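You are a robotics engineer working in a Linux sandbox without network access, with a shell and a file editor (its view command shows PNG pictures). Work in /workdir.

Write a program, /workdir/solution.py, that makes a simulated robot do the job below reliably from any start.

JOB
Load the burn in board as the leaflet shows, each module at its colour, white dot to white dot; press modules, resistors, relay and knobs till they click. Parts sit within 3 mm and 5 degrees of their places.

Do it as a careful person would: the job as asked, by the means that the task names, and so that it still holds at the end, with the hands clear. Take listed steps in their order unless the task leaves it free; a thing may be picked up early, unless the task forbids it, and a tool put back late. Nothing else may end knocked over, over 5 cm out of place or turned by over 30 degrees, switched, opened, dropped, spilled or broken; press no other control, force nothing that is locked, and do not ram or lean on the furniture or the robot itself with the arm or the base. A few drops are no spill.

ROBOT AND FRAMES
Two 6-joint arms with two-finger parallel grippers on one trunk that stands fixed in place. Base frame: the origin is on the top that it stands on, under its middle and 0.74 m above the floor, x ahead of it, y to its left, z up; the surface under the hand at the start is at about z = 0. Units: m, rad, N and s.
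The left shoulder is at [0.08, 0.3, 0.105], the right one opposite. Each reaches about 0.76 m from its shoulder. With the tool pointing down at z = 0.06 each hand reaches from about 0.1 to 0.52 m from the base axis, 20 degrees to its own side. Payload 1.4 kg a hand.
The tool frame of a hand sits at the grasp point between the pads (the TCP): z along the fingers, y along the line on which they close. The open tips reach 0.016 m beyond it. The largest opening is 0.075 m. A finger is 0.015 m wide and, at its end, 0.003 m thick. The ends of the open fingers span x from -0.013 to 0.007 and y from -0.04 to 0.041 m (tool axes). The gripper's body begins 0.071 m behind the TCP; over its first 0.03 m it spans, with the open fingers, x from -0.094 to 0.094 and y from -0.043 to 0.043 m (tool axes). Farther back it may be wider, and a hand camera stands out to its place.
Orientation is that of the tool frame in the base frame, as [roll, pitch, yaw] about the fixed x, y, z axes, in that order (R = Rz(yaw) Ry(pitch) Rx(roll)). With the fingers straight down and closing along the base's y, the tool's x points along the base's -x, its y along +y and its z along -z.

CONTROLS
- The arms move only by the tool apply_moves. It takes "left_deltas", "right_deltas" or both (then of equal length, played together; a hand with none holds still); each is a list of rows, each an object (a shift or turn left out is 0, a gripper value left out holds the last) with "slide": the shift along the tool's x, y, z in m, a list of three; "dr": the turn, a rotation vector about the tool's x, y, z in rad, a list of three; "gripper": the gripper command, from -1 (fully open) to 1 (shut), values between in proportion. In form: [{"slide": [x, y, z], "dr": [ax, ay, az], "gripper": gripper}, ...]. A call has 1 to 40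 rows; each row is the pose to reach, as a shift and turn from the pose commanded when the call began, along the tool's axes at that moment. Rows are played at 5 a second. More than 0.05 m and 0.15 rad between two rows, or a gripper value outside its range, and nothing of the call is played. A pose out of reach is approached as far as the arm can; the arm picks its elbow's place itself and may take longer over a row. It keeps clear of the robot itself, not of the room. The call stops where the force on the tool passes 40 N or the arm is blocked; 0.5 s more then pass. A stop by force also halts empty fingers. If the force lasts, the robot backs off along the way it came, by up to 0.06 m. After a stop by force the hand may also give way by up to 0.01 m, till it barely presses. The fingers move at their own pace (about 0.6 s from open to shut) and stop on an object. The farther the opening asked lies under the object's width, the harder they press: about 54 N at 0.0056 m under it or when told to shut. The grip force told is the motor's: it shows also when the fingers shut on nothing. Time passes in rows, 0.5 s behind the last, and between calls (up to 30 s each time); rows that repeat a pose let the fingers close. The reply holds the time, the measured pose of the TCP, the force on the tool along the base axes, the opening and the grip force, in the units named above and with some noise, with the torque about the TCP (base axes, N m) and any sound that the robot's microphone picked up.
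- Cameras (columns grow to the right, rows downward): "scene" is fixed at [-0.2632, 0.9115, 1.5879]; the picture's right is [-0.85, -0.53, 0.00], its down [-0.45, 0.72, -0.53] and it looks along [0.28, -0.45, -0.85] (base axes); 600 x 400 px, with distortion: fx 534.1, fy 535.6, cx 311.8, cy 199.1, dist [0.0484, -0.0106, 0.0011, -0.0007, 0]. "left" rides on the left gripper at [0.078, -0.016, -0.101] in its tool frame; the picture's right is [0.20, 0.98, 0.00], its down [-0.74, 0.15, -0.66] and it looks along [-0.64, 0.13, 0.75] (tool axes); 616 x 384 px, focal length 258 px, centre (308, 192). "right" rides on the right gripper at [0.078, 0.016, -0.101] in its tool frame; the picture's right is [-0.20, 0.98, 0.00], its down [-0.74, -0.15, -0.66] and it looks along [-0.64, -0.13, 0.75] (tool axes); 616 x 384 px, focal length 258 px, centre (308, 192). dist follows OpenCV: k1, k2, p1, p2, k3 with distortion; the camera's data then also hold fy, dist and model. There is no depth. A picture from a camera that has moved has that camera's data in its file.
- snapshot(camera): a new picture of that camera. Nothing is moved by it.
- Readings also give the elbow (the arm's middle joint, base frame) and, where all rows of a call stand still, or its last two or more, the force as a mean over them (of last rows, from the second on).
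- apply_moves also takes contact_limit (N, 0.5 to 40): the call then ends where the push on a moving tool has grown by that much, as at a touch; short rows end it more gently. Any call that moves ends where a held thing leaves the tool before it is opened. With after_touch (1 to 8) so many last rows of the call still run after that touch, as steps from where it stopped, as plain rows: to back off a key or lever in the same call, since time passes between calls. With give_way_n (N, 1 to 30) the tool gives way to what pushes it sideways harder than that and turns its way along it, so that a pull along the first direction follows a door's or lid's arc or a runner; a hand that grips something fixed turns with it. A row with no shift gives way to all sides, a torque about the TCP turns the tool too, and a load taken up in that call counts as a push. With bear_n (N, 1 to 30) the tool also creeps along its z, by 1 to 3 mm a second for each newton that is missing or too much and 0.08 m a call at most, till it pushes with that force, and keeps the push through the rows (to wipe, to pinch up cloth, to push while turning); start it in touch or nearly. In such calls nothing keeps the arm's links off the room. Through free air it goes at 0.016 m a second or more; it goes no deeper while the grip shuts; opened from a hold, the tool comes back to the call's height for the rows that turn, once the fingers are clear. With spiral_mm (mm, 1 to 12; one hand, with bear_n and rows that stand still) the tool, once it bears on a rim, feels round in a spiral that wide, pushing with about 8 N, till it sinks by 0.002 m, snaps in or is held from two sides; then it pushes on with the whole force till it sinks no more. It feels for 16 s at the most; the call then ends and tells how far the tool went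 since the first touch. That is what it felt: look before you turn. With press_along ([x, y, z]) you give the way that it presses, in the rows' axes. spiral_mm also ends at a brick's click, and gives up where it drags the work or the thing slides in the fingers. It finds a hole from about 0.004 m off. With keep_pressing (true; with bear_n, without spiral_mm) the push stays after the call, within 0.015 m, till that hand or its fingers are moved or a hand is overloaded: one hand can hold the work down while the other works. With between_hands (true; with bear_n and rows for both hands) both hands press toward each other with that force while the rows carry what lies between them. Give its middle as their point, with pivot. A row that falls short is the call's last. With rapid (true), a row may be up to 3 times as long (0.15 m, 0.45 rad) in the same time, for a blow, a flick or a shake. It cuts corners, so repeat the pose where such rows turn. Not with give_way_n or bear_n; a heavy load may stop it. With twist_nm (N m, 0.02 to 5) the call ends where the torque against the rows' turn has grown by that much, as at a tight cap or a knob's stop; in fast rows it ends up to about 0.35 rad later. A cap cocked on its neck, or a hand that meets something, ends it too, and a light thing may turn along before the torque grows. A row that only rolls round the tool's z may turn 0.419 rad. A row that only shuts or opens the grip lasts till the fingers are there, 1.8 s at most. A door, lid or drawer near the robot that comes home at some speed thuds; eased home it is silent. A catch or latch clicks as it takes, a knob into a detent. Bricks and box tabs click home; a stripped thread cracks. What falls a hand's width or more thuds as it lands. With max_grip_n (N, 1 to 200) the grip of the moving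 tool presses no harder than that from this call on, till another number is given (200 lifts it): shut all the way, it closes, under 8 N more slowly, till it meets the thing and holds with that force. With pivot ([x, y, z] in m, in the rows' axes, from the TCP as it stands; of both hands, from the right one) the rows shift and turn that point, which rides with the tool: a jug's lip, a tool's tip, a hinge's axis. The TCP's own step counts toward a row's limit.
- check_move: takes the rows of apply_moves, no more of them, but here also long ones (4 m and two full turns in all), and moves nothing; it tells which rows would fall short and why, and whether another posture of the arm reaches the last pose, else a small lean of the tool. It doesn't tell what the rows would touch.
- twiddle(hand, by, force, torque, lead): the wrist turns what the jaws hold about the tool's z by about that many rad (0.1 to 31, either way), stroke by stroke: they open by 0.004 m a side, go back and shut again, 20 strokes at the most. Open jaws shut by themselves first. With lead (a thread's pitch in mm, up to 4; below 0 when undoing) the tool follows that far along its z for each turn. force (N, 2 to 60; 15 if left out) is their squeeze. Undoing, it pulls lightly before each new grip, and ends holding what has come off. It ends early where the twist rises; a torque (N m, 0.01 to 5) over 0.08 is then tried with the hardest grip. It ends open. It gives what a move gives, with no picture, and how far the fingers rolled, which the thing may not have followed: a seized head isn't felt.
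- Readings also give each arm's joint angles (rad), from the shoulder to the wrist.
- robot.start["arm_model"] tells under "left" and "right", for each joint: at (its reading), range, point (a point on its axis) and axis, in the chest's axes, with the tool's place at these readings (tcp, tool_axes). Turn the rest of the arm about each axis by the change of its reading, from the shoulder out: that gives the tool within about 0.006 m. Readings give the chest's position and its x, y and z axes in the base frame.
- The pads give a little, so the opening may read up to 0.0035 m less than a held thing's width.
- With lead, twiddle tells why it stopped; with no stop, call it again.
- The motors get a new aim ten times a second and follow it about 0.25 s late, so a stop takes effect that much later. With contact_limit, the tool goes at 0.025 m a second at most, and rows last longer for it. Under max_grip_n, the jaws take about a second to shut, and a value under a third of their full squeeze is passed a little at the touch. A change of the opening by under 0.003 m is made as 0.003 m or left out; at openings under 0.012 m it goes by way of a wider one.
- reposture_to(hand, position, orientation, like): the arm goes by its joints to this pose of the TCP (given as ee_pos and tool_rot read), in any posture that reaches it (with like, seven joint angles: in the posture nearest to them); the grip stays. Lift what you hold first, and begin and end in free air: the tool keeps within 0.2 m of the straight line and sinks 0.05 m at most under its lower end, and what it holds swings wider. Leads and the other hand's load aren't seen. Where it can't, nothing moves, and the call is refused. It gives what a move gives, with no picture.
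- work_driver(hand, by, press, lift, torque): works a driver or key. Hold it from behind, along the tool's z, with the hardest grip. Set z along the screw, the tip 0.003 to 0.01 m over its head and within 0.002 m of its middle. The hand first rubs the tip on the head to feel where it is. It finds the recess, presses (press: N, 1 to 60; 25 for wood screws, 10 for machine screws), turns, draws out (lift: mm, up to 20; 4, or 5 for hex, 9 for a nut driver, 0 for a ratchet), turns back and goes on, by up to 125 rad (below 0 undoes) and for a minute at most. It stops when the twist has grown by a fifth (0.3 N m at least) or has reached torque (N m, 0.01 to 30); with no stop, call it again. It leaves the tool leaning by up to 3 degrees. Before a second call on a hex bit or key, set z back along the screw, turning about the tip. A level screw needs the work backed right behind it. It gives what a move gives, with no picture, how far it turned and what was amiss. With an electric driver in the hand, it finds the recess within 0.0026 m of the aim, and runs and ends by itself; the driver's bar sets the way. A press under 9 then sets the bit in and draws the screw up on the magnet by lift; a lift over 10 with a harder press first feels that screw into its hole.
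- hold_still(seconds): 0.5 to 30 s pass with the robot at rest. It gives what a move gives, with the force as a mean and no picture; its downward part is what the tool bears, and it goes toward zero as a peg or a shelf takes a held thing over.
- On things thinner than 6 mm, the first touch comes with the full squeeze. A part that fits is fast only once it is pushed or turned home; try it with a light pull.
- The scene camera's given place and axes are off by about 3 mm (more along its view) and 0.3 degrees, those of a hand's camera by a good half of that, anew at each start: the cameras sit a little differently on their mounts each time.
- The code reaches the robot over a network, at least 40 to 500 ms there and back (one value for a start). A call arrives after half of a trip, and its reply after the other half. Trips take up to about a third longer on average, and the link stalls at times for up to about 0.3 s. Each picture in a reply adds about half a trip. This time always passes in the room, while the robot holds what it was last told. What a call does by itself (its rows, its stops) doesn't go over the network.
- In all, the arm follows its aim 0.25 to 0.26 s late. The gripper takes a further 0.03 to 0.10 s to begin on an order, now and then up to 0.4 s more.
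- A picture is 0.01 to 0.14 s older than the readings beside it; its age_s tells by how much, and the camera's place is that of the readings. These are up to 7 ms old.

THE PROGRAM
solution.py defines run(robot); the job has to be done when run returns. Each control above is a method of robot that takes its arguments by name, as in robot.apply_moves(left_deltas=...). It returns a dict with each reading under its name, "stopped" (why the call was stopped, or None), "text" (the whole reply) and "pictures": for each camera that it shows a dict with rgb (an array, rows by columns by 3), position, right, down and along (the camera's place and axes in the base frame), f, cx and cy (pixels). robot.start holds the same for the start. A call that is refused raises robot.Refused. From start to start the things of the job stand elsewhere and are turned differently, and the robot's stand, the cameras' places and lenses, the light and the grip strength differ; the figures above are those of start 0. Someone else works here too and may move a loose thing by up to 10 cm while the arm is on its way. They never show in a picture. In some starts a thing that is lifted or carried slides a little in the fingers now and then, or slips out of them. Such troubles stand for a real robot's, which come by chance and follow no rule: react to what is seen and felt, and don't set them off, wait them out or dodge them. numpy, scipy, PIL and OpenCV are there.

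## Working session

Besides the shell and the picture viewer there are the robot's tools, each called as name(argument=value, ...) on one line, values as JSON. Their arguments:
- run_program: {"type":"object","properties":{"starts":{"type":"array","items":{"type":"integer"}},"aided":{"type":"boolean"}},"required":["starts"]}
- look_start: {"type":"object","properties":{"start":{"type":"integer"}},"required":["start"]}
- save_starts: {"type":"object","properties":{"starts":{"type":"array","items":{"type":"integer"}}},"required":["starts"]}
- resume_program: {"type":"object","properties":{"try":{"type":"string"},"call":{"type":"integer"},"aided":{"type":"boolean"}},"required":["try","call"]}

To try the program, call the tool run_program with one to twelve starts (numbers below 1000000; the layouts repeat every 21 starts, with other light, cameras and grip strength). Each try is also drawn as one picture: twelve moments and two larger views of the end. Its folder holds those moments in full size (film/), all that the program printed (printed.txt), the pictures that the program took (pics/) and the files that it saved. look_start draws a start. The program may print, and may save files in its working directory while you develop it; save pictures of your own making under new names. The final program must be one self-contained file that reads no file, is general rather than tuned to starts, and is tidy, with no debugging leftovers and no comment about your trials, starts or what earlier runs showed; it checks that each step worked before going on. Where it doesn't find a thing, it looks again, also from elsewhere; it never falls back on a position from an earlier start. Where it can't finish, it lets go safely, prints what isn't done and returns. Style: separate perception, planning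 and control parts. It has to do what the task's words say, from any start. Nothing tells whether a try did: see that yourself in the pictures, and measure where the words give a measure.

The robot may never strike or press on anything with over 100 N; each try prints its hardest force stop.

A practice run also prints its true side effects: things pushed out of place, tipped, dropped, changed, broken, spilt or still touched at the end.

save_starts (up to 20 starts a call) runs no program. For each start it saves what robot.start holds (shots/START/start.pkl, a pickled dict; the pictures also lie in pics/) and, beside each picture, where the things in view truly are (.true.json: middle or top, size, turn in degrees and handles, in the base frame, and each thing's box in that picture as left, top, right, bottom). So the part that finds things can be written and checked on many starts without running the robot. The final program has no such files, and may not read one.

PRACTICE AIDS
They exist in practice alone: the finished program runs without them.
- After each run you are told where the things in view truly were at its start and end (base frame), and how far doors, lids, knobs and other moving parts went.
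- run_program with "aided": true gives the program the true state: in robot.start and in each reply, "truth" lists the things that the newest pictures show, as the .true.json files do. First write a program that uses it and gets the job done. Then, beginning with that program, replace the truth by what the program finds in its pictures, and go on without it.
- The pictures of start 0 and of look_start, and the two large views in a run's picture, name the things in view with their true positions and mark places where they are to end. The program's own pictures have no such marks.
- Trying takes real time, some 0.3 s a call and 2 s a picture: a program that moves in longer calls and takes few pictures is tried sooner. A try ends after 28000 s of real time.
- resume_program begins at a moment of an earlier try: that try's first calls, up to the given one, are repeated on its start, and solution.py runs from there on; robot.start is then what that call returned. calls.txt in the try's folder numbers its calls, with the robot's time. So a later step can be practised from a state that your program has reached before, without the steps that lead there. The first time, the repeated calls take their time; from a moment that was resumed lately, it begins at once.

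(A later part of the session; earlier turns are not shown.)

```bash
cd /workdir; cat src/p1_geometry.py src/p2_models.py
```

```text
"""Loads the burn in board as its leaflet shows.

The order is the leaflet's: resistors, relay, back row of modules, front row, heat sinks, knobs.
The file has four parts: geometry and models, perception, planning, control.
"""
import itertools
from dataclasses import dataclass, field
from functools import lru_cache

import cv2
import numpy as np
from scipy.optimize import least_squares
from scipy.spatial import ConvexHull
from scipy.spatial.transform import Rotation

MM = 1e-3
DEG = np.pi / 180
HANDS = ("left", "right")
SIDE = {"left": 1, "right": -1}
UP = np.array([0.0, 0.0, 1.0])


# ======================================================================================
# Geometry: rigid poses as 4 x 4 matrices
# ======================================================================================

def pose(rotation=None, position=(0, 0, 0)):
    rotation = np.eye(3) if rotation is None else rotation
    T = np.tile(np.eye(4), np.broadcast_shapes(np.shape(rotation)[:-2], np.shape(position)[:-1]) + (1, 1))
    T[..., :3, :3], T[..., :3, 3] = rotation, position
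    return T


def shift(x=0.0, y=0.0, z=0.0):
    return pose(None, (x, y, z))


def turn(axis, angle):
    """Poses turned about the x (0), y (1) or z (2) axis; the angle may be an array."""
    T = np.tile(np.eye(4), np.shape(angle) + (1, 1))
    i, j = (axis + 1) % 3, (axis + 2) % 3
    T[..., i, i] = T[..., j, j] = np.cos(angle)
    T[..., j, i] = np.sin(angle)
    T[..., i, j] = -T[..., j, i]
    return T


def planar(x, y, yaw, z=0.0):
    return shift(x, y, z) @ turn(2, yaw)


def inverse(T):
    back = T[..., :3, :3].swapaxes(-1, -2)
    return pose(back, -(back @ T[..., :3, 3:])[..., 0])


def apply(T, points):
    """Moves points by a pose, or by each of a stack of poses."""
    return np.asarray(points) @ T[..., :3, :3].swapaxes(-1, -2) + (T[:3, 3] if T.ndim == 2 else T[..., None, :3, 3])


def from_vector(v):
    """Pose from a shift and a rotation vector."""
    v = np.array(v, float)
    return pose(Rotation.from_rotvec(v[..., 3:]).as_matrix(), v[..., :3])


def to_vector(T):
    return np.concatenate([T[..., :3, 3], Rotation.from_matrix(T[..., :3, :3]).as_rotvec()], axis=-1)


def between(A, B, share):
    """The pose that lies this share of the way from A to B."""
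    return A @ from_vector(np.multiply.outer(share, to_vector(inverse(A) @ B)))


def gap(A, B):
    """Distance and angle between two poses."""
    v = to_vector(inverse(A) @ B)
    return np.linalg.norm(v[..., :3], axis=-1), np.linalg.norm(v[..., 3:], axis=-1)


def adjoint(T):
    """Turns a small move given in T's frame into the same move given in the outer frame."""
    R, (x, y, z) = T[:3, :3], T[:3, 3]
    return np.block([[R, np.array([[0, -z, y], [z, 0, -x], [-y, x, 0]]) @ R], [np.zeros((3, 3)), R]])


def spread(*sigmas):
    """Information matrix of independent errors."""
    return np.diag(1 / np.square(sigmas))


def unit(v):
    v = np.asarray(v, float)
    return v / np.maximum(np.linalg.norm(v, axis=-1, keepdims=True), 1e-12)


def heading(v):
    return np.arctan2(v[..., 1], v[..., 0])


def levelled(T):
    """The same pose, tipped until its most upright axis is plumb."""
    k = np.argmax(np.abs(T[2, :3]))
    axis = T[:3, k] * np.sign(T[2, k])
    tip = unit(np.cross(axis, UP)) * np.arccos(np.clip(axis[2], -1, 1))
    return pose(Rotation.from_rotvec(tip).as_matrix() @ T[:3, :3], T[:3, 3])


class Shape:
    """A thing's convex solids, which hide and block, and its edges, which show in pictures.

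    An edge sample holds a point, a tangent, the normals of the two faces that meet there, the way
    out of the marked area, the sign of the step in brightness that way (0 if unknown) and flags.
    """

    PLANES = 10

    def __init__(self, spacing=2 * MM):
        self.spacing = spacing
        self.hulls = []
        self.planes = np.zeros((0, self.PLANES, 4))
        self.edges = np.zeros((0, 18))
        self.patches = {}

    def solid(self, corners):
        corners = np.asarray(corners, float)
        planes = np.unique(ConvexHull(corners).equations.round(6), axis=0)
        planes = planes[np.arange(self.PLANES) % len(planes)]
        self.hulls.append(corners)
        self.planes = np.concatenate([self.planes, planes[None]])

    def line(self, a, b, n1, n2=None, out=None, step=0, tag=0, smooth=False, count=None):
        a, b = np.asarray(a, float), np.asarray(b, float)
        n2 = n1 if n2 is None else n2
        out = unit(np.add(n1, n2)) if out is None else out
        count = count or max(1, int(np.linalg.norm(b - a) / self.spacing))
        points = a + np.outer((np.arange(count) + 0.5) / count, b - a)
        rest = np.r_[unit(b - a), n1, n2, out, step, tag, smooth]
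        self.edges = np.vstack([self.edges, np.hstack([points, np.tile(rest, (count, 1))])])

    def block(self, outline, z0, z1):
        """An upright solid whose edges are not used."""
        self.solid([(x, y, z) for x, y in outline[::max(1, len(outline) // 8)] for z in (z0, z1)])

    def prism(self, outline, z0, z1, tag=0, foot=True, smooth=False, solid=True):
        """An upright prism with its edges, on a counter-clockwise outline."""
        if solid:
            self.block(outline, z0, z1)
        following = np.roll(outline, -1, axis=0)
        normals = unit([(b[1] - a[1], a[0] - b[0], 0) for a, b in zip(outline, following)])
        for k, (a, b) in enumerate(zip(outline, following)):
            self.line((*a, z1), (*b, z1), normals[k], UP, tag=tag)
            if foot:
                self.line((*a, z0), (*b, z0), normals[k], -UP, tag=tag)
            self.line((*a, z0), (*a, z1), normals[k], normals[k - 1], tag=tag, smooth=smooth)

    def mark(self, outline, z, step, tag=0):
        """A flat mark that faces up; step is -1 if it is brighter than what lies around it."""
        outline = np.asarray(outline, float)
        for a, b in zip(outline, np.roll(outline, -1, axis=0)):
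            self.line((*a, z), (*b, z), UP, out=unit((b[1] - a[1], a[0] - b[0], 0)), step=step, tag=tag)

    def paint(self, colour, points, normal, area):
        """Notes that these points of a face have a colour; a negative area says that they lack it."""
        points = np.asarray(points, float)
        rows = np.c_[points, np.broadcast_to(normal, points.shape), np.full(len(points), area)]
        self.patches[colour] = np.vstack([self.patches.get(colour, np.zeros((0, 7))), rows])

    def paint_box(self, colour, low, high, faces="xyz", pitch=3.5 * MM, weight=1.0, spare=None):
        """Paints faces of a box, but not the points for which spare is true."""
        counts = np.maximum(np.round(np.subtract(high, low) / pitch), 1).astype(int)
        steps = np.subtract(high, low) / counts
        ticks = [a + (np.arange(n) + 0.5) * d for a, n, d in zip(low, counts, steps)]
        for axis, sign in itertools.product(range(3), (-1, 1)):
            if "xyz"[axis] in faces or "- +"[sign + 1] + "XYZ"[axis] in faces:
                grid = [[high[k] if sign > 0 else low[k]] if k == axis else ticks[k] for k in range(3)]
                points = np.array(list(itertools.product(*grid)))
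                points = points if spare is None else points[~spare(points)]
                self.paint(colour, points, np.eye(3)[axis] * sign, weight * np.prod(np.delete(steps, axis)))


def circle(x, y, radius, count):
    angles = np.arange(count) * 2 * np.pi / count
    radius = radius * 2 / (1 + np.cos(np.pi / count))
    return np.c_[x + radius * np.cos(angles), y + radius * np.sin(angles)]


def rectangle(x, y, width, depth):
    return np.array([(-1, -1), (1, -1), (1, 1), (-1, 1)]) * (width / 2, depth / 2) + (x, y)


def moved_planes(planes, T):
    normals = planes[..., :3] @ T[:3, :3].T
    return np.concatenate([normals, planes[..., 3:] - normals @ T[:3, 3:]], axis=-1)


def hidden(points, eye, planes, skin=0.3 * MM):
    """Which points a convex solid hides from the eye."""
    result = np.zeros(len(points), bool)
    for solid in planes:
        at_point = points @ solid[:, :3].T + solid[:, 3] + skin
        at_eye = solid[:, :3] @ eye + solid[:, 3] + skin
        near = np.flatnonzero(~(at_point[:, at_eye > 0] > 0).any(1))
        at_point = at_point[near]
        crossing = at_point / (at_point - at_eye + 1e-12)
        enter = np.where(at_point > 0, crossing, 0).max(1, initial=0)
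        leave = np.where(at_eye > 0, crossing, 1).min(1, initial=1)
        result[near[enter < leave]] = True
    return result



# ======================================================================================
# Models of the things, in millimetres where they are given as plain numbers
# ======================================================================================

BOARD_TOP = 20 * MM
COLUMNS = np.array([-72, -24, 24, 72]) * MM
ROWS = np.array([16, -52]) * MM
RESISTOR_ROW, RELAY_COLUMN, POST_COLUMN = 72 * MM, 114 * MM, 108 * MM
SOCKET_FLOOR, SOCKET_RIM, SOCKET_WALL = 4 * MM, 9 * MM, 3.4 * MM
POST_SHOULDER, PIN_TOP = 21 * MM, 37 * MM
MARK_OFFSET, DOT_OFFSET, PATCH_OFFSET = -28.4 * MM, -10.5 * MM, 6 * MM
FINGER_TIP = 15 * MM
WIDEST = 75 * MM


def mm(*values):
    return np.array(values, float) * MM


def board_shape():
    """The empty board: x runs along its rows, y from its front to its back, z is 0 on the green top."""
    board = Shape(6 * MM)
    sockets = [(x, y, *mm(26, 40), 9 * MM, 9, -0.2 * MM) for y in ROWS for x in COLUMNS]
    sockets += [(x, RESISTOR_ROW, *mm(28, 12), 10 * MM, 2, -0.9 * MM) for x in COLUMNS]
    sockets += [(RELAY_COLUMN, RESISTOR_ROW, *mm(22, 22), 7 * MM, 5, 0.4 * MM)]
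    x, y = np.mgrid[-129:130:6, -87:92:6].reshape(2, -1) * MM
    face = np.c_[x, y, 0 * x] + np.random.default_rng(0).uniform(-2, 2, (len(x), 3)) * mm(1, 1, 0)
    black, marked = np.zeros(len(face), bool), np.zeros(len(face), bool)
    for x, y, width, depth, contact_x, contacts, contact_y in sockets:
        outer = np.array([width, depth]) + 2 * SOCKET_WALL
        board.prism(rectangle(x, y, *outer), 0, SOCKET_RIM, solid=False)
        for side in (-1, 1):
            board.block(rectangle(x + side * (outer[0] - 3 * MM) / 2, y, 3 * MM, outer[1]), 0, SOCKET_RIM)
            board.block(rectangle(x, y + side * (outer[1] - 3 * MM) / 2, outer[0], 3 * MM), 0, SOCKET_RIM)
            for step in (np.arange(contacts) - (contacts - 1) / 2) * 4.2 * MM:
                board.mark(rectangle(x + side * contact_x, y + contact_y + step, *mm(4.35, 1.82)), SOCKET_FLOOR, -1)
        black |= (np.abs(face[:, :2] - (x, y)) < outer / 2).all(1)
    for x, y in itertools.product(COLUMNS, ROWS):
        board.mark(circle(x + DOT_OFFSET, y + MARK_OFFSET, 3.73 * MM, 12), 0, -1)
        board.mark(rectangle(x + PATCH_OFFSET, y + MARK_OFFSET, *mm(21.2, 10.6)), 0, -1)
        marked |= (np.abs(face[:, :2] - (x + MM, y + MARK_OFFSET)) < mm(15.5, 5)).all(1)
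    for x, y in mm((-120, 80), (120, -80), (-120, -80)):
        board.mark(circle(x, y, 4.6 * MM, 12), 0, -1)
    for y in mm(90, -86.15):
        board.mark(rectangle(0, y, *mm(252, 2.3)), 0, -1)
    board.prism(rectangle(*mm(0, 1.85, 263.9, 183.8)), -MM, 0, foot=False)
    board.prism(rectangle(*mm(0, 1, 274.9, 188.9)), -BOARD_TOP, -2.9 * MM, foot=False)
    for x, y in itertools.product((-POST_COLUMN, POST_COLUMN), ROWS):
        board.block(circle(x, y, 5.3 * MM, 8), 0, POST_SHOULDER)
        board.block(circle(x, y, 2.9 * MM, 8), POST_SHOULDER, PIN_TOP - 0.3 * MM)
    board.paint("green", face[~black & ~marked], UP, 36 * MM ** 2)
    board.paint("socket", face[black] + 5 * MM * UP, UP, 36 * MM ** 2)
    return board


@lru_cache(maxsize=None)
def hand_shape(opening_mm):
    """The gripper in its tool frame; its edges are the outline of the fingers as its camera sees them."""
    hand = Shape(2.5 * MM)
    sections = [(14.4, -6, 2.6), (-13, -29, 7.4), (-52, -68, 23.7), (-72, -94, 28)]
    for side in (-1, 1):
        def point(x, out, z):
            return mm(x, side * (opening_mm / 2 + out), z)

        for pair in zip(sections, sections[1:]):
            hand.solid([point(x, out, z) for z, back, thick in pair for x in (6.6, back) for out in (0, thick)])
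        outer = [point(6.43, 2.57, 13.66), point(6.43, 7.37, -12.99), point(6.43, 23.66, -52)]
        inner = [point(6.43, 0, 14.31), point(-5.17, 0, 14.31), point(-20.23, 0.11, -3), point(-44.87, 1.9, -30)]
        for corners, outward in ((outer, side), (inner, -side)):
            for a, b in zip(corners, corners[1:]):
                hand.line(a, b, (1, 0, 0), out=(0, outward, 0), step=1)
    hand.block(rectangle(*mm(-42.5, 0, 103, 86)), -0.12, -0.06)
    return hand


@dataclass(eq=False)
class Kind:
    """A kind of part. Its frame lies at its middle, with the axes of the board once it is in place."""
    name: str
    half: np.ndarray
    shape: Shape
    count: int
    same_use: np.ndarray
    same_outline: np.ndarray
    entry: float
    grip_above: float


def box_turns(half):
    """The turns that map a box with these half sizes onto itself, the identity first."""
    turns = pose(Rotation.create_group("O").as_matrix().round(), np.zeros(3))
    turns = turns[np.argsort(-np.trace(turns, axis1=1, axis2=2), kind="stable")]
    return turns[np.abs(np.abs(turns[:, :3, :3]) @ half - half).max(1) < 0.5 * MM]


MODULE = dict(top=5.0, lx=9.5, ly0=-10.0, ly1=18.0, dx=-8.0, dy=-15.0, dr=3.5, w=13, d=20)
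SINK = dict(plate=-7.5, fin=82, pitch=9.2, t=2.4, hole=3.7, hx=108, w=15, top=10.5, l=118)


def module_shape(colour, p=MODULE):
    g = type("P", (), {a: b * MM for a, b in p.items()})
    shape = Shape(3 * MM)
    lid = rectangle(0, (g.ly0 + g.ly1) / 2, 2 * g.lx, g.ly1 - g.ly0)
    shape.prism(rectangle(0, 0, 2 * g.w, 2 * g.d), -8.5 * MM, g.top)
    shape.prism(lid, g.top, 8.5 * MM, tag=1)
    shape.mark(circle(g.dx, g.dy, g.dr, 12), g.top, -1, tag=2)

    def covered(q):
        under_lid = (np.abs(q[:, 0]) < g.lx + MM) & (q[:, 1] > g.ly0 - MM)
        return (q[:, 2] > g.top - 0.1 * MM) & (under_lid | (np.hypot(q[:, 0] - g.dx, q[:, 1] - g.dy) < g.dr))

    shape.paint_box(colour, (-g.w, -g.d, -8.5 * MM), (g.w, g.d, g.top), spare=covered)
    shape.paint_box("lid", (-g.lx, g.ly0, g.top), (g.lx, g.ly1, 8.5 * MM), "+Z")
    return shape


def plain_shape(colour, half):
    shape = Shape(2.5 * MM)
    shape.prism(rectangle(0, 0, *2 * half[:2]), -half[2], half[2])
    shape.paint_box(colour, -half, half)
    return shape


def knob_shape(radius=8 * MM, half=9 * MM):
    shape = Shape(3 * MM)
    shape.prism(circle(0, 0, radius, 24), -half, half, smooth=True)
    ring = np.c_[circle(0, 0, 1, 16), np.zeros(16)]
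    for z in np.linspace(-0.8, 0.8, 5) * half:
        shape.paint("black", ring * radius + z * UP, ring, radius * half * np.pi / 20)
    for side, share in itertools.product((-1, 1), (0.5, 0.87)):
        shape.paint("black", ring * radius * share + side * half * UP, side * UP, np.pi * radius ** 2 / 32)
    return shape


def sink_shape(p=SINK):
    g = type("P", (), {a: b * MM for a, b in p.items()})
    shape = Shape(5 * MM)
    shape.block(rectangle(0, 0, 2 * g.l, 2 * g.w), -10.5 * MM, g.plate)
    shape.mark(rectangle(0, 0, 2 * g.l, 2 * g.w), g.plate, -1)
    for y in (np.arange(4) - 1.5) * g.pitch:
        shape.block(rectangle(0, y, 2 * g.fin, g.t), g.plate, g.top)
        shape.mark(rectangle(0, y, 2 * g.fin, g.t), g.top, -1, tag=1)
        shape.paint_box("metal", (-g.fin, y - g.t / 2, g.plate), (g.fin, y + g.t / 2, g.top), "+Z", 6 * MM)
    for side in (-1, 1):
        shape.mark(circle(side * g.hx, 0, g.hole, 16), g.plate, 1, tag=2)
        ends = sorted([side * (g.fin + 4 * MM), side * g.l])
        shape.paint_box("metal", (ends[0], -g.w, -10.5 * MM), (ends[1], g.w, g.plate), "+Z", 4 * MM,
                        spare=lambda q: np.hypot(np.abs(q[:, 0]) - g.hx, q[:, 1]) < g.hole + MM)
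    return shape


def part_kinds():
    single, both_ways, round_about = (turn(2, np.arange(n) * 2 * np.pi / n) for n in (1, 2, 24))
    resistor, relay, module = mm(14, 6, 14), mm(11, 11, 16), mm(13, 20, 8.5)
    depth = SOCKET_RIM - SOCKET_FLOOR
    kinds = [Kind("resistor", resistor, plain_shape("white", resistor), 4, both_ways, box_turns(resistor), depth, 9 * MM),
             Kind("relay", relay, plain_shape("yellow", relay), 1, both_ways, box_turns(relay), depth, 9 * MM),
             Kind("red module", module, module_shape("red"), 4, single, both_ways, depth, 7 * MM),
             Kind("blue module", module, module_shape("blue"), 4, single, both_ways, depth, 7 * MM),
             Kind("heat sink", mm(118, 15, 10.5), sink_shape(), 2, both_ways, single, PIN_TOP - POST_SHOULDER, 5 * MM),
             Kind("knob", mm(8, 8, 9), knob_shape(), 4, round_about, single, 13 * MM, 4 * MM)]
    return {kind.name: kind for kind in kinds}


def fixtures_shape():
    """What always stands about: the robot's mast and bases, the wall, and the neighbours' gear."""
    shape = Shape()
    shape.block(circle(0.025, 0, 0.055, 8), 0, 0.09)
    shape.block(circle(0.015, 0, 0.035, 8), 0, 0.6)
    shape.block(rectangle(0.83, 0, 0.1, 1.6), 0, 1.0)
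    for side in (-1, 1):
        shape.block(circle(0.06, 0.3 * side, 0.05, 8), 0, 0.15)
        shape.block(rectangle(0.35, 0.69 * side, 1.0, 0.22), 0, 0.07)
        shape.block(rectangle(0.68, 0.69 * side, 0.3, 0.22), 0, 0.35)
    return shape


def unknown_shape():
    """Where things may stand as long as the bench has not been seen."""
    shape = Shape()
    shape.block(rectangle(0.4, 0, 0.8, 1.6), 0, 0.06)
    shape.solid([(x, y, z) for y in (-0.36, 0.36) for x, z in ((0.48, 0), (0.56, 0.32), (0.8, 0.32), (0.8, 0))])
    return shape


BOARD = board_shape()
KINDS = part_kinds()
```

```bash
cd /workdir; cat src/p3_kinematics.py src/p4_vision.py
```

```text
# ======================================================================================
# Kinematics
# ======================================================================================

JOINT_LOW = np.array([-2.5, -1.53, 0.035, -1.535, -1.535, -2.059])
JOINT_HIGH = np.array([2.5, 2.059, 3.054, 1.535, 1.535, 2.059])
SHOULDER, UPPER_ARM, FOREARM, WRIST = 0.02, 0.264, (0.245, 0.06), 0.074
LINKS = [((0, 0, 0), 2, 0.0), ((SHOULDER, 0, 0), 1, 0.0), ((0, 0, UPPER_ARM), 1, -np.pi / 2),
         ((FOREARM[0], 0, FOREARM[1]), 1, -np.pi / 2), ((0, 0, -WRIST), 0, 0.0), ((0, 0, 0), 2, 0.0)]
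DOWN = np.diag([-1.0, 1, -1, 1])
WRIST_TO_TOOL = shift(-0.044, 0, -0.1663) @ DOWN
ARM_BASE = {hand: np.array([0.06, 0.3 * SIDE[hand], 0.105]) for hand in HANDS}
CAMERA_MOUNT = {"left": from_vector([0.078, -0.016, -0.1012, -0.599, -0.4875, 1.304]),
                "right": from_vector([0.0777, 0.016, -0.102, -0.514, -0.632, 1.690])}


def chain(hand, angles):
    """The tool's pose, a point on each joint's axis and the axes, for one set of angles or a stack."""
    T, points, axes = pose(None, ARM_BASE[hand]), [], []
    for k, (offset, axis, zero) in enumerate(LINKS):
        T = T @ pose(None, offset) @ turn(axis, angles[..., k] + zero)
        points.append(T[..., :3, 3])
        axes.append(T[..., :3, axis])
    return T @ WRIST_TO_TOOL, np.stack(points, -2), np.stack(axes, -2)


def joint_angles(hand, T):
    """The angles that give a tool pose with the elbow up; NaN where it is too far."""
    wrist = T @ inverse(WRIST_TO_TOOL)
    centre = wrist[..., :3, 3] - ARM_BASE[hand]
    pan = heading(centre)
    M = turn(2, -pan) @ wrist
    pitch = np.arctan2(M[..., 0, 2], M[..., 2, 2])
    out = np.hypot(centre[..., 0], centre[..., 1]) - SHOULDER + WRIST * np.sin(pitch)
    high = centre[..., 2] + WRIST * np.cos(pitch)
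    forearm = np.hypot(*FOREARM)
    cosine = (out ** 2 + high ** 2 - UPPER_ARM ** 2 - forearm ** 2) / (2 * UPPER_ARM * forearm)
    bend = np.arccos(np.where(np.abs(cosine) < 0.99, cosine, np.nan))
    lift = np.arctan2(out, high) - np.arctan2(forearm * np.sin(bend), UPPER_ARM + forearm * cosine)
    elbow = bend + np.arctan2(FOREARM[1], FOREARM[0])
    return np.stack([pan, lift, elbow, pitch - lift - elbow + np.pi, np.arcsin(np.clip(-M[..., 1, 2], -1, 1)),
                     np.arctan2(M[..., 1, 0], M[..., 1, 1])], axis=-1)


def joint_room(angles):
    """How far the angles are from the nearest limit; an outstretched elbow counts as one."""
    room = np.minimum(angles - JOINT_LOW, JOINT_HIGH - angles).min(-1)
    return np.nan_to_num(np.minimum(room, (angles[..., 2] - 0.5) / 4), nan=-1)


def point_jacobian(hand, angles, point):
    """How a point that rides with the tool moves for each joint, one row a joint."""
    _, points, axes = chain(hand, angles)
    return np.cross(axes, point[..., None, :] - points)


def weight_torques(hand, angles):
    """Roughly the torque that the arm's own weight puts on each joint."""
    tool, points, axes = chain(hand, angles)
    upper, fore, wrist = ((points[..., k, :] + points[..., k + 1, :]) / 2 for k in (1, 2, 3))
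    gripper = (tool @ (-0.04, 0, -0.09, 1))[..., :3]
    masses = [(1.2, upper, 1), (1.0, fore, 2), (0.45, wrist, 3), (0.4, points[..., 4, :], 4), (0.7, gripper, 5)]
    return sum(-9.81 * mass * np.cross(axes, centre[..., None, :] - points)[..., 2] * (np.arange(6) <= last)
               for mass, centre, last in masses)


class Calibration:
    """How an arm truly stands for given readings.

    The rows of terms are: each joint's zero error, its give per N m, its backlash, and small moves of
    the arm's base and of its flange. sense tells which way each joint last turned, from -1 to 1.
    """

    USUAL = np.array([[0] * 6, [0, 1, 2, 10, 10, 0], [-2.5, -1, -1, -1, -2, -1], [0] * 6, [0] * 6]) * 1e-3
    SPREAD = np.array([[30, 30, 30, 50, 50, 50], [1, 1, 2, 6, 6, 1], [1.5] * 6, [1, 1, 1, 2, 2, 2],
                       [0.5, 0.5, 0.5, 3, 3, 3]]) * 1e-3

    def __init__(self, hand):
        self.hand = hand
        self.terms = self.USUAL.copy()

    def slack(self, weight, sense):
        return self.terms[0] + self.terms[1] * weight + self.terms[2] * sense

    def ends(self):
        base = pose(None, ARM_BASE[self.hand])
        return base @ from_vector(self.terms[3]) @ inverse(base), from_vector(self.terms[4])

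    def tool(self, angles, sense=0.0, weight=None):
        weight = weight_torques(self.hand, angles) if weight is None else weight
        base, flange = self.ends()
        return base @ chain(self.hand, angles + self.slack(weight, sense))[0] @ flange

    def angles(self, T, sense=0.0):
        """The readings at which the tool truly has this pose."""
        base, flange = self.ends()
        true = joint_angles(self.hand, inverse(base) @ T @ inverse(flange))
        return true - self.slack(weight_torques(self.hand, true), sense)


@dataclass
class Sighting:
    """The board's pose in a tool's frame, with the arm's readings at that moment."""
    hand: str
    angles: np.ndarray
    sense: np.ndarray
    board: np.ndarray
    whitening: np.ndarray


def calibrate(calibrations, sightings, board, rounds=3):
    """Fits both arms' terms and the level board's pose to all sightings; returns the board's pose."""
    state = np.concatenate([[*board[:3, 3], heading(board[:3, 0])]] + [calibrations[h].terms.ravel() for h in HANDS])
    usual = np.concatenate([state[:2], [BOARD_TOP, state[3]]] + [Calibration.USUAL.ravel()] * 2)
    scale = np.concatenate([[1, 1, 0.1 * MM, 10]] + [Calibration.SPREAD.ravel()] * 2)
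    groups = []
    for hand in HANDS:
        own = [s for s in sightings if s.hand == hand]
        if own:
            angles, sense, seen, whitening = (np.array([getattr(s, name) for s in own])
                                              for name in ("angles", "sense", "board", "whitening"))
            groups.append((hand, angles, sense, weight_torques(hand, angles), seen, whitening))

    def misses(x):
        for hand, terms in zip(HANDS, x[4:].reshape(2, 5, 6)):
            calibrations[hand].terms = terms
        back = inverse(planar(x[0], x[1], x[3], x[2]))
        return np.concatenate([(whitening @ to_vector(back @ calibrations[hand].tool(a, s, w) @ seen)[..., None])[..., 0]
                               for hand, a, s, w, seen, whitening in groups])

    for k in range(rounds):
        miss = misses(state)
        trust = np.repeat(1 / (1 + np.square(miss).mean(1) / (4.0 * 8 ** (rounds - 1 - k))), 6)
        J = np.array([(misses(state + step) - miss).ravel() for step in np.eye(len(state)) * 1e-6]).T / 1e-6
        state = state - np.linalg.solve(J.T @ (J * trust[:, None]) + np.diag(scale ** -2),
                                        J.T @ (trust * miss.ravel()) + (state - usual) / scale ** 2)
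    misses(state)
    return planar(state[0], state[1], state[3], state[2])

# ======================================================================================
# Perception
# ======================================================================================

class View:
    """A picture with its camera, its colour maps and the solids of the hand that took it."""

    def __init__(self, picture, camera=None, hand=None, hand_pose=None):
        self.picture = picture
        self.rgb = cv2.GaussianBlur(picture["rgb"].astype(np.float32), (0, 0), 0.6)
        self.focal = np.array([picture["f"], picture.get("fy", picture["f"])])
        self.centre = np.array([picture["cx"], picture["cy"]]) - 0.5
        self.size = np.array(self.rgb.shape[1::-1])
        self.camera = camera_pose(picture) if camera is None else camera
        self.maps = {}
        self.free = np.pad(np.ones(self.size[::-1] - 2, np.float32), 1)
        self.own_solids = []
        if hand is not None:
            self.own_solids = moved_planes(hand.planes, hand_pose)
            for corners in hand.hulls:
                self.cover(apply(hand_pose, corners))

    def pixels(self, local):
        return local[..., :2] / np.maximum(local[..., 2:], 1e-3) * self.focal + self.centre

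    def project(self, points):
        return self.pixels(apply(inverse(self.camera), points))

    def on_plane(self, pixels, height):
        """Where the rays through these pixels meet a level plane."""
        flat = (np.atleast_2d(pixels) - self.centre) / self.focal
        rays = np.c_[flat, np.ones(len(flat))] @ self.camera[:3, :3].T
        eye = self.camera[:3, 3]
        return eye + rays * ((height - eye[2]) / np.minimum(rays[:, 2], -1e-3))[:, None]

    def open_to(self, local, border=4):
        """Which points, given in the camera's frame, are in the picture and not behind the hand."""
        uv = self.pixels(local)
        inside = (local[:, 2] > 0.02) & (uv > border).all(1) & (uv < self.size - border).all(1)
        inside[inside] = ~hidden(local[inside], np.zeros(3), self.own_solids, -0.8 * MM)
        return inside

    def sees(self, points, border=4):
        return self.open_to(apply(inverse(self.camera), np.atleast_2d(points)), border)

    def evidence(self, colour, blur=1.0):
        """A map that is 1 where the colour shows, -1 where it does not and 0 where nothing is known."""
        if (colour, blur) not in self.maps:
            signed = (2 * COLOUR_MAPS[colour](self) - 1) * self.free
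            self.maps[colour, blur] = cv2.GaussianBlur(signed.astype(np.float32), (0, 0), blur)
        return self.maps[colour, blur]

    def cover(self, corners):
        """Leaves out of the colour maps what lies behind a solid, given by its corners in the camera's frame."""
        outline = cv2.convexHull(self.pixels(corners).astype(np.float32)).round().astype(np.int32)
        cv2.fillConvexPoly(self.free, outline, 0)
        cv2.polylines(self.free, [outline], True, 0, 3)


def camera_pose(picture):
    u, _, v = np.linalg.svd(np.array([picture["right"], picture["down"], picture["along"]], float).T)
    return pose(u @ v, picture["position"])


def sample(image, uv):
    """Bilinear samples of an image at an array of pixel positions."""
    flat = uv.reshape(-1, 2).astype(np.float32)
    padded = np.resize(flat, (len(flat) // 1000 + 1, 1000, 2)) if len(flat) else np.zeros((1, 1, 2), np.float32)
    values = cv2.remap(image, padded, None, cv2.INTER_LINEAR, borderMode=cv2.BORDER_REPLICATE)
    return values.reshape(-1, *image.shape[2:])[:len(flat)].reshape(*uv.shape[:-1], *image.shape[2:])


def ramp(x, low, high):
    return np.clip((x - low) / (high - low), 0, 1)


def visible_edges(view, shape, T, blockers=None):
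    """The edge samples that show when the shape stands at T in the camera's frame."""
    edges = shape.edges
    eye = inverse(T)[:3, 3]
    sight = unit(eye - edges[:, :3])
    first, second = (edges[:, 6:9] * sight).sum(1), (edges[:, 9:12] * sight).sum(1)
    shown = np.where(edges[:, 17] > 0, first * second < 0, np.maximum(first, second) > 0.12)
    edges = edges[shown]
    edges = edges[view.open_to(apply(T, edges[:, :3]))]
    edges = edges[~hidden(edges[:, :3], eye, shape.planes)]
    if blockers is not None and len(blockers):
        edges = edges[~hidden(apply(T, edges[:, :3]), np.zeros(3), blockers, -0.3 * MM)]
    return edges


def edge_normals(view, edges, T):
    """Pixel positions of edge samples and their outward normals in the picture."""
    local = apply(T, edges[:, :3])
    uv = view.pixels(local)
    along = unit(view.pixels(local + edges[:, 3:6] @ T[:3, :3].T * 1e-4) - uv)
    normal = along[:, ::-1] * (1, -1)
    outward = view.pixels(local + edges[:, 12:15] @ T[:3, :3].T * 1e-4) - uv
    return uv, normal * np.where((normal * outward).sum(1) < 0, -1, 1)[:, None]


def measure_edges(view, edges, T, reach):
    """Seeks each edge across its line; gives the pixel found, the normal and the edge's strength."""
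    uv, normal = edge_normals(view, edges, T)
    offsets = np.arange(-reach - 1, reach + 1.1, 0.5)
    across = uv[:, None] + normal[:, None] * offsets[:, None]
    aside = (normal[:, ::-1] * (1, -1))[:, None]
    profile = sum(sample(view.rgb, across + aside * k) for k in (-0.9, 0, 0.9)) / 3
    slope = profile[:, 2:] - profile[:, :-2]
    step = edges[:, 15:16]
    strength = np.where(step == 0, np.linalg.norm(slope, axis=2), np.maximum(slope.sum(2) * step, 0) / 3 ** 0.5)
    before, middle, after = strength[:, :-2], strength[:, 1:-1], strength[:, 2:]
    offsets = offsets[2:-2]
    peaks = (middle >= before) & (middle > after)
    merit = peaks * np.sqrt(middle) * np.exp(-0.5 * (offsets / (0.7 * reach)) ** 2)
    pick = np.arange(len(uv)), merit.argmax(1)
    bend = np.minimum(before[pick] - 2 * middle[pick] + after[pick], -1e-6)
    offset = offsets[pick[1]] + 0.25 * np.clip((before[pick] - after[pick]) / bend, -1, 1)
    return uv + normal * offset[:, None], normal, middle[pick] * peaks[pick]


def edge_jacobian(view, points, normal, T):
    """How far each edge moves across its line for a small move of the shape in its own frame."""
    local = apply(T, points)
    scaled = normal * view.focal / local[:, 2:]
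    pull = np.c_[scaled, -(scaled * local[:, :2]).sum(1) / local[:, 2]] @ T[:3, :3]
    return np.hstack([pull, np.cross(points, pull)])


@dataclass
class Fit:
    pose: np.ndarray
    quality: float
    count: int
    information: np.ndarray


def fit_edges(view, shape, T, prior, blockers=None, reaches=(3, 2, 1.5), anchor=None):
    """Refines a shape's pose in the camera's frame until its edges lie on the picture's.

    prior is the information matrix of the anchor pose, for moves in the shape's own frame.
    """
    anchor = T if anchor is None else anchor
    edges = visible_edges(view, shape, T, blockers)
    if len(edges) < 12:
        return Fit(T, 0.0, 0, np.zeros((6, 6)))
    for reach in reaches:
        found, normal, strength = measure_edges(view, edges, T, reach)
        trust = ramp(strength, 3, 14)
        for _ in range(4):
            miss = ((found - view.pixels(apply(T, edges[:, :3]))) * normal).sum(1)
            weight = trust / (1 + (miss / (0.3 * reach)) ** 2) ** 2 / (0.8 * reach) ** 2
            J = edge_jacobian(view, edges[:, :3], normal, T)
            information = J.T @ (J * weight[:, None])
            pull = J.T @ (weight * miss) - prior @ to_vector(inverse(anchor) @ T)
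            T = T @ from_vector(np.linalg.solve(information + prior, pull))
    agree = trust * np.exp(-0.5 * (miss / 0.6) ** 2)
    return Fit(T, float(agree.mean()), int(agree.sum()), information)


def colour_score(view, shape, poses, blur=1.0):
    """For each pose in the camera's frame: pixels that agree with the shape's colours, less those that don't."""
    rotation, place = poses[:, :3, :3].astype(np.float32), poses[:, None, :3, 3].astype(np.float32)
    score, shown = np.zeros(len(poses)), np.zeros(len(poses))
    for colour, patches in shape.patches.items():
        patches = patches.astype(np.float32)
        local = patches[:, :3] @ rotation.transpose(0, 2, 1) + place
        facing = np.maximum(-((patches[:, 3:6] @ rotation.transpose(0, 2, 1)) * local).sum(2), 0)
        area = patches[:, 6] * facing * view.focal.prod() / np.maximum(local[..., 2], 0.05) ** 3
        score += (area * sample(view.evidence(colour, blur), view.pixels(local))).sum(1)
        shown += np.abs(area).sum(1)
    return score, shown


def search_pose(view, shape, T, root, rounds=7, count=160, blurs=(2.0, 1.0)):
    """Narrows a cloud of poses round T down to those that match the colours best.

    The columns of root are independent moves, in the shape's frame, of one standard deviation each.
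    """
    rng = np.random.default_rng(0)
    size = root.shape[1]
    mean, scatter = np.zeros(size), np.eye(size)
    for k in range(rounds):
        draws = mean + rng.standard_normal((count, size)) @ np.linalg.cholesky(scatter).T
        draws[0] = mean
        score, shown = colour_score(view, shape, T @ from_vector(draws @ root.T), blurs[k * len(blurs) // rounds])
        score = score - 0.004 * np.median(shown) * np.square(draws).sum(1)
        best = draws[np.argsort(-score)[:count // 8]]
        mean = best.mean(0)
        scatter = 0.85 * np.atleast_2d(np.cov(best.T)) + 0.15 * scatter + 1e-6 * np.eye(size)
    return T @ from_vector(root @ mean)


def green_map(view):
    r, g, b = cv2.split(view.rgb)
    return ramp((g - np.maximum(r, b)) / (g + 10), 0.02, 0.16)


def bright_map(view):
    return ramp(view.rgb.min(2), 90, 130)


def socket_map(view):
    r, g, b = cv2.split(view.rgb)
    warm = ramp((r - np.maximum(g, b)) / (r + 10), -0.14, -0.04)
    dark = ramp(cv2.erode(view.rgb.max(2), np.ones((3, 3))), 95, 65)
    return warm * dark


COLOUR_MAPS = {"green": green_map, "socket": socket_map, "bright": bright_map}
```

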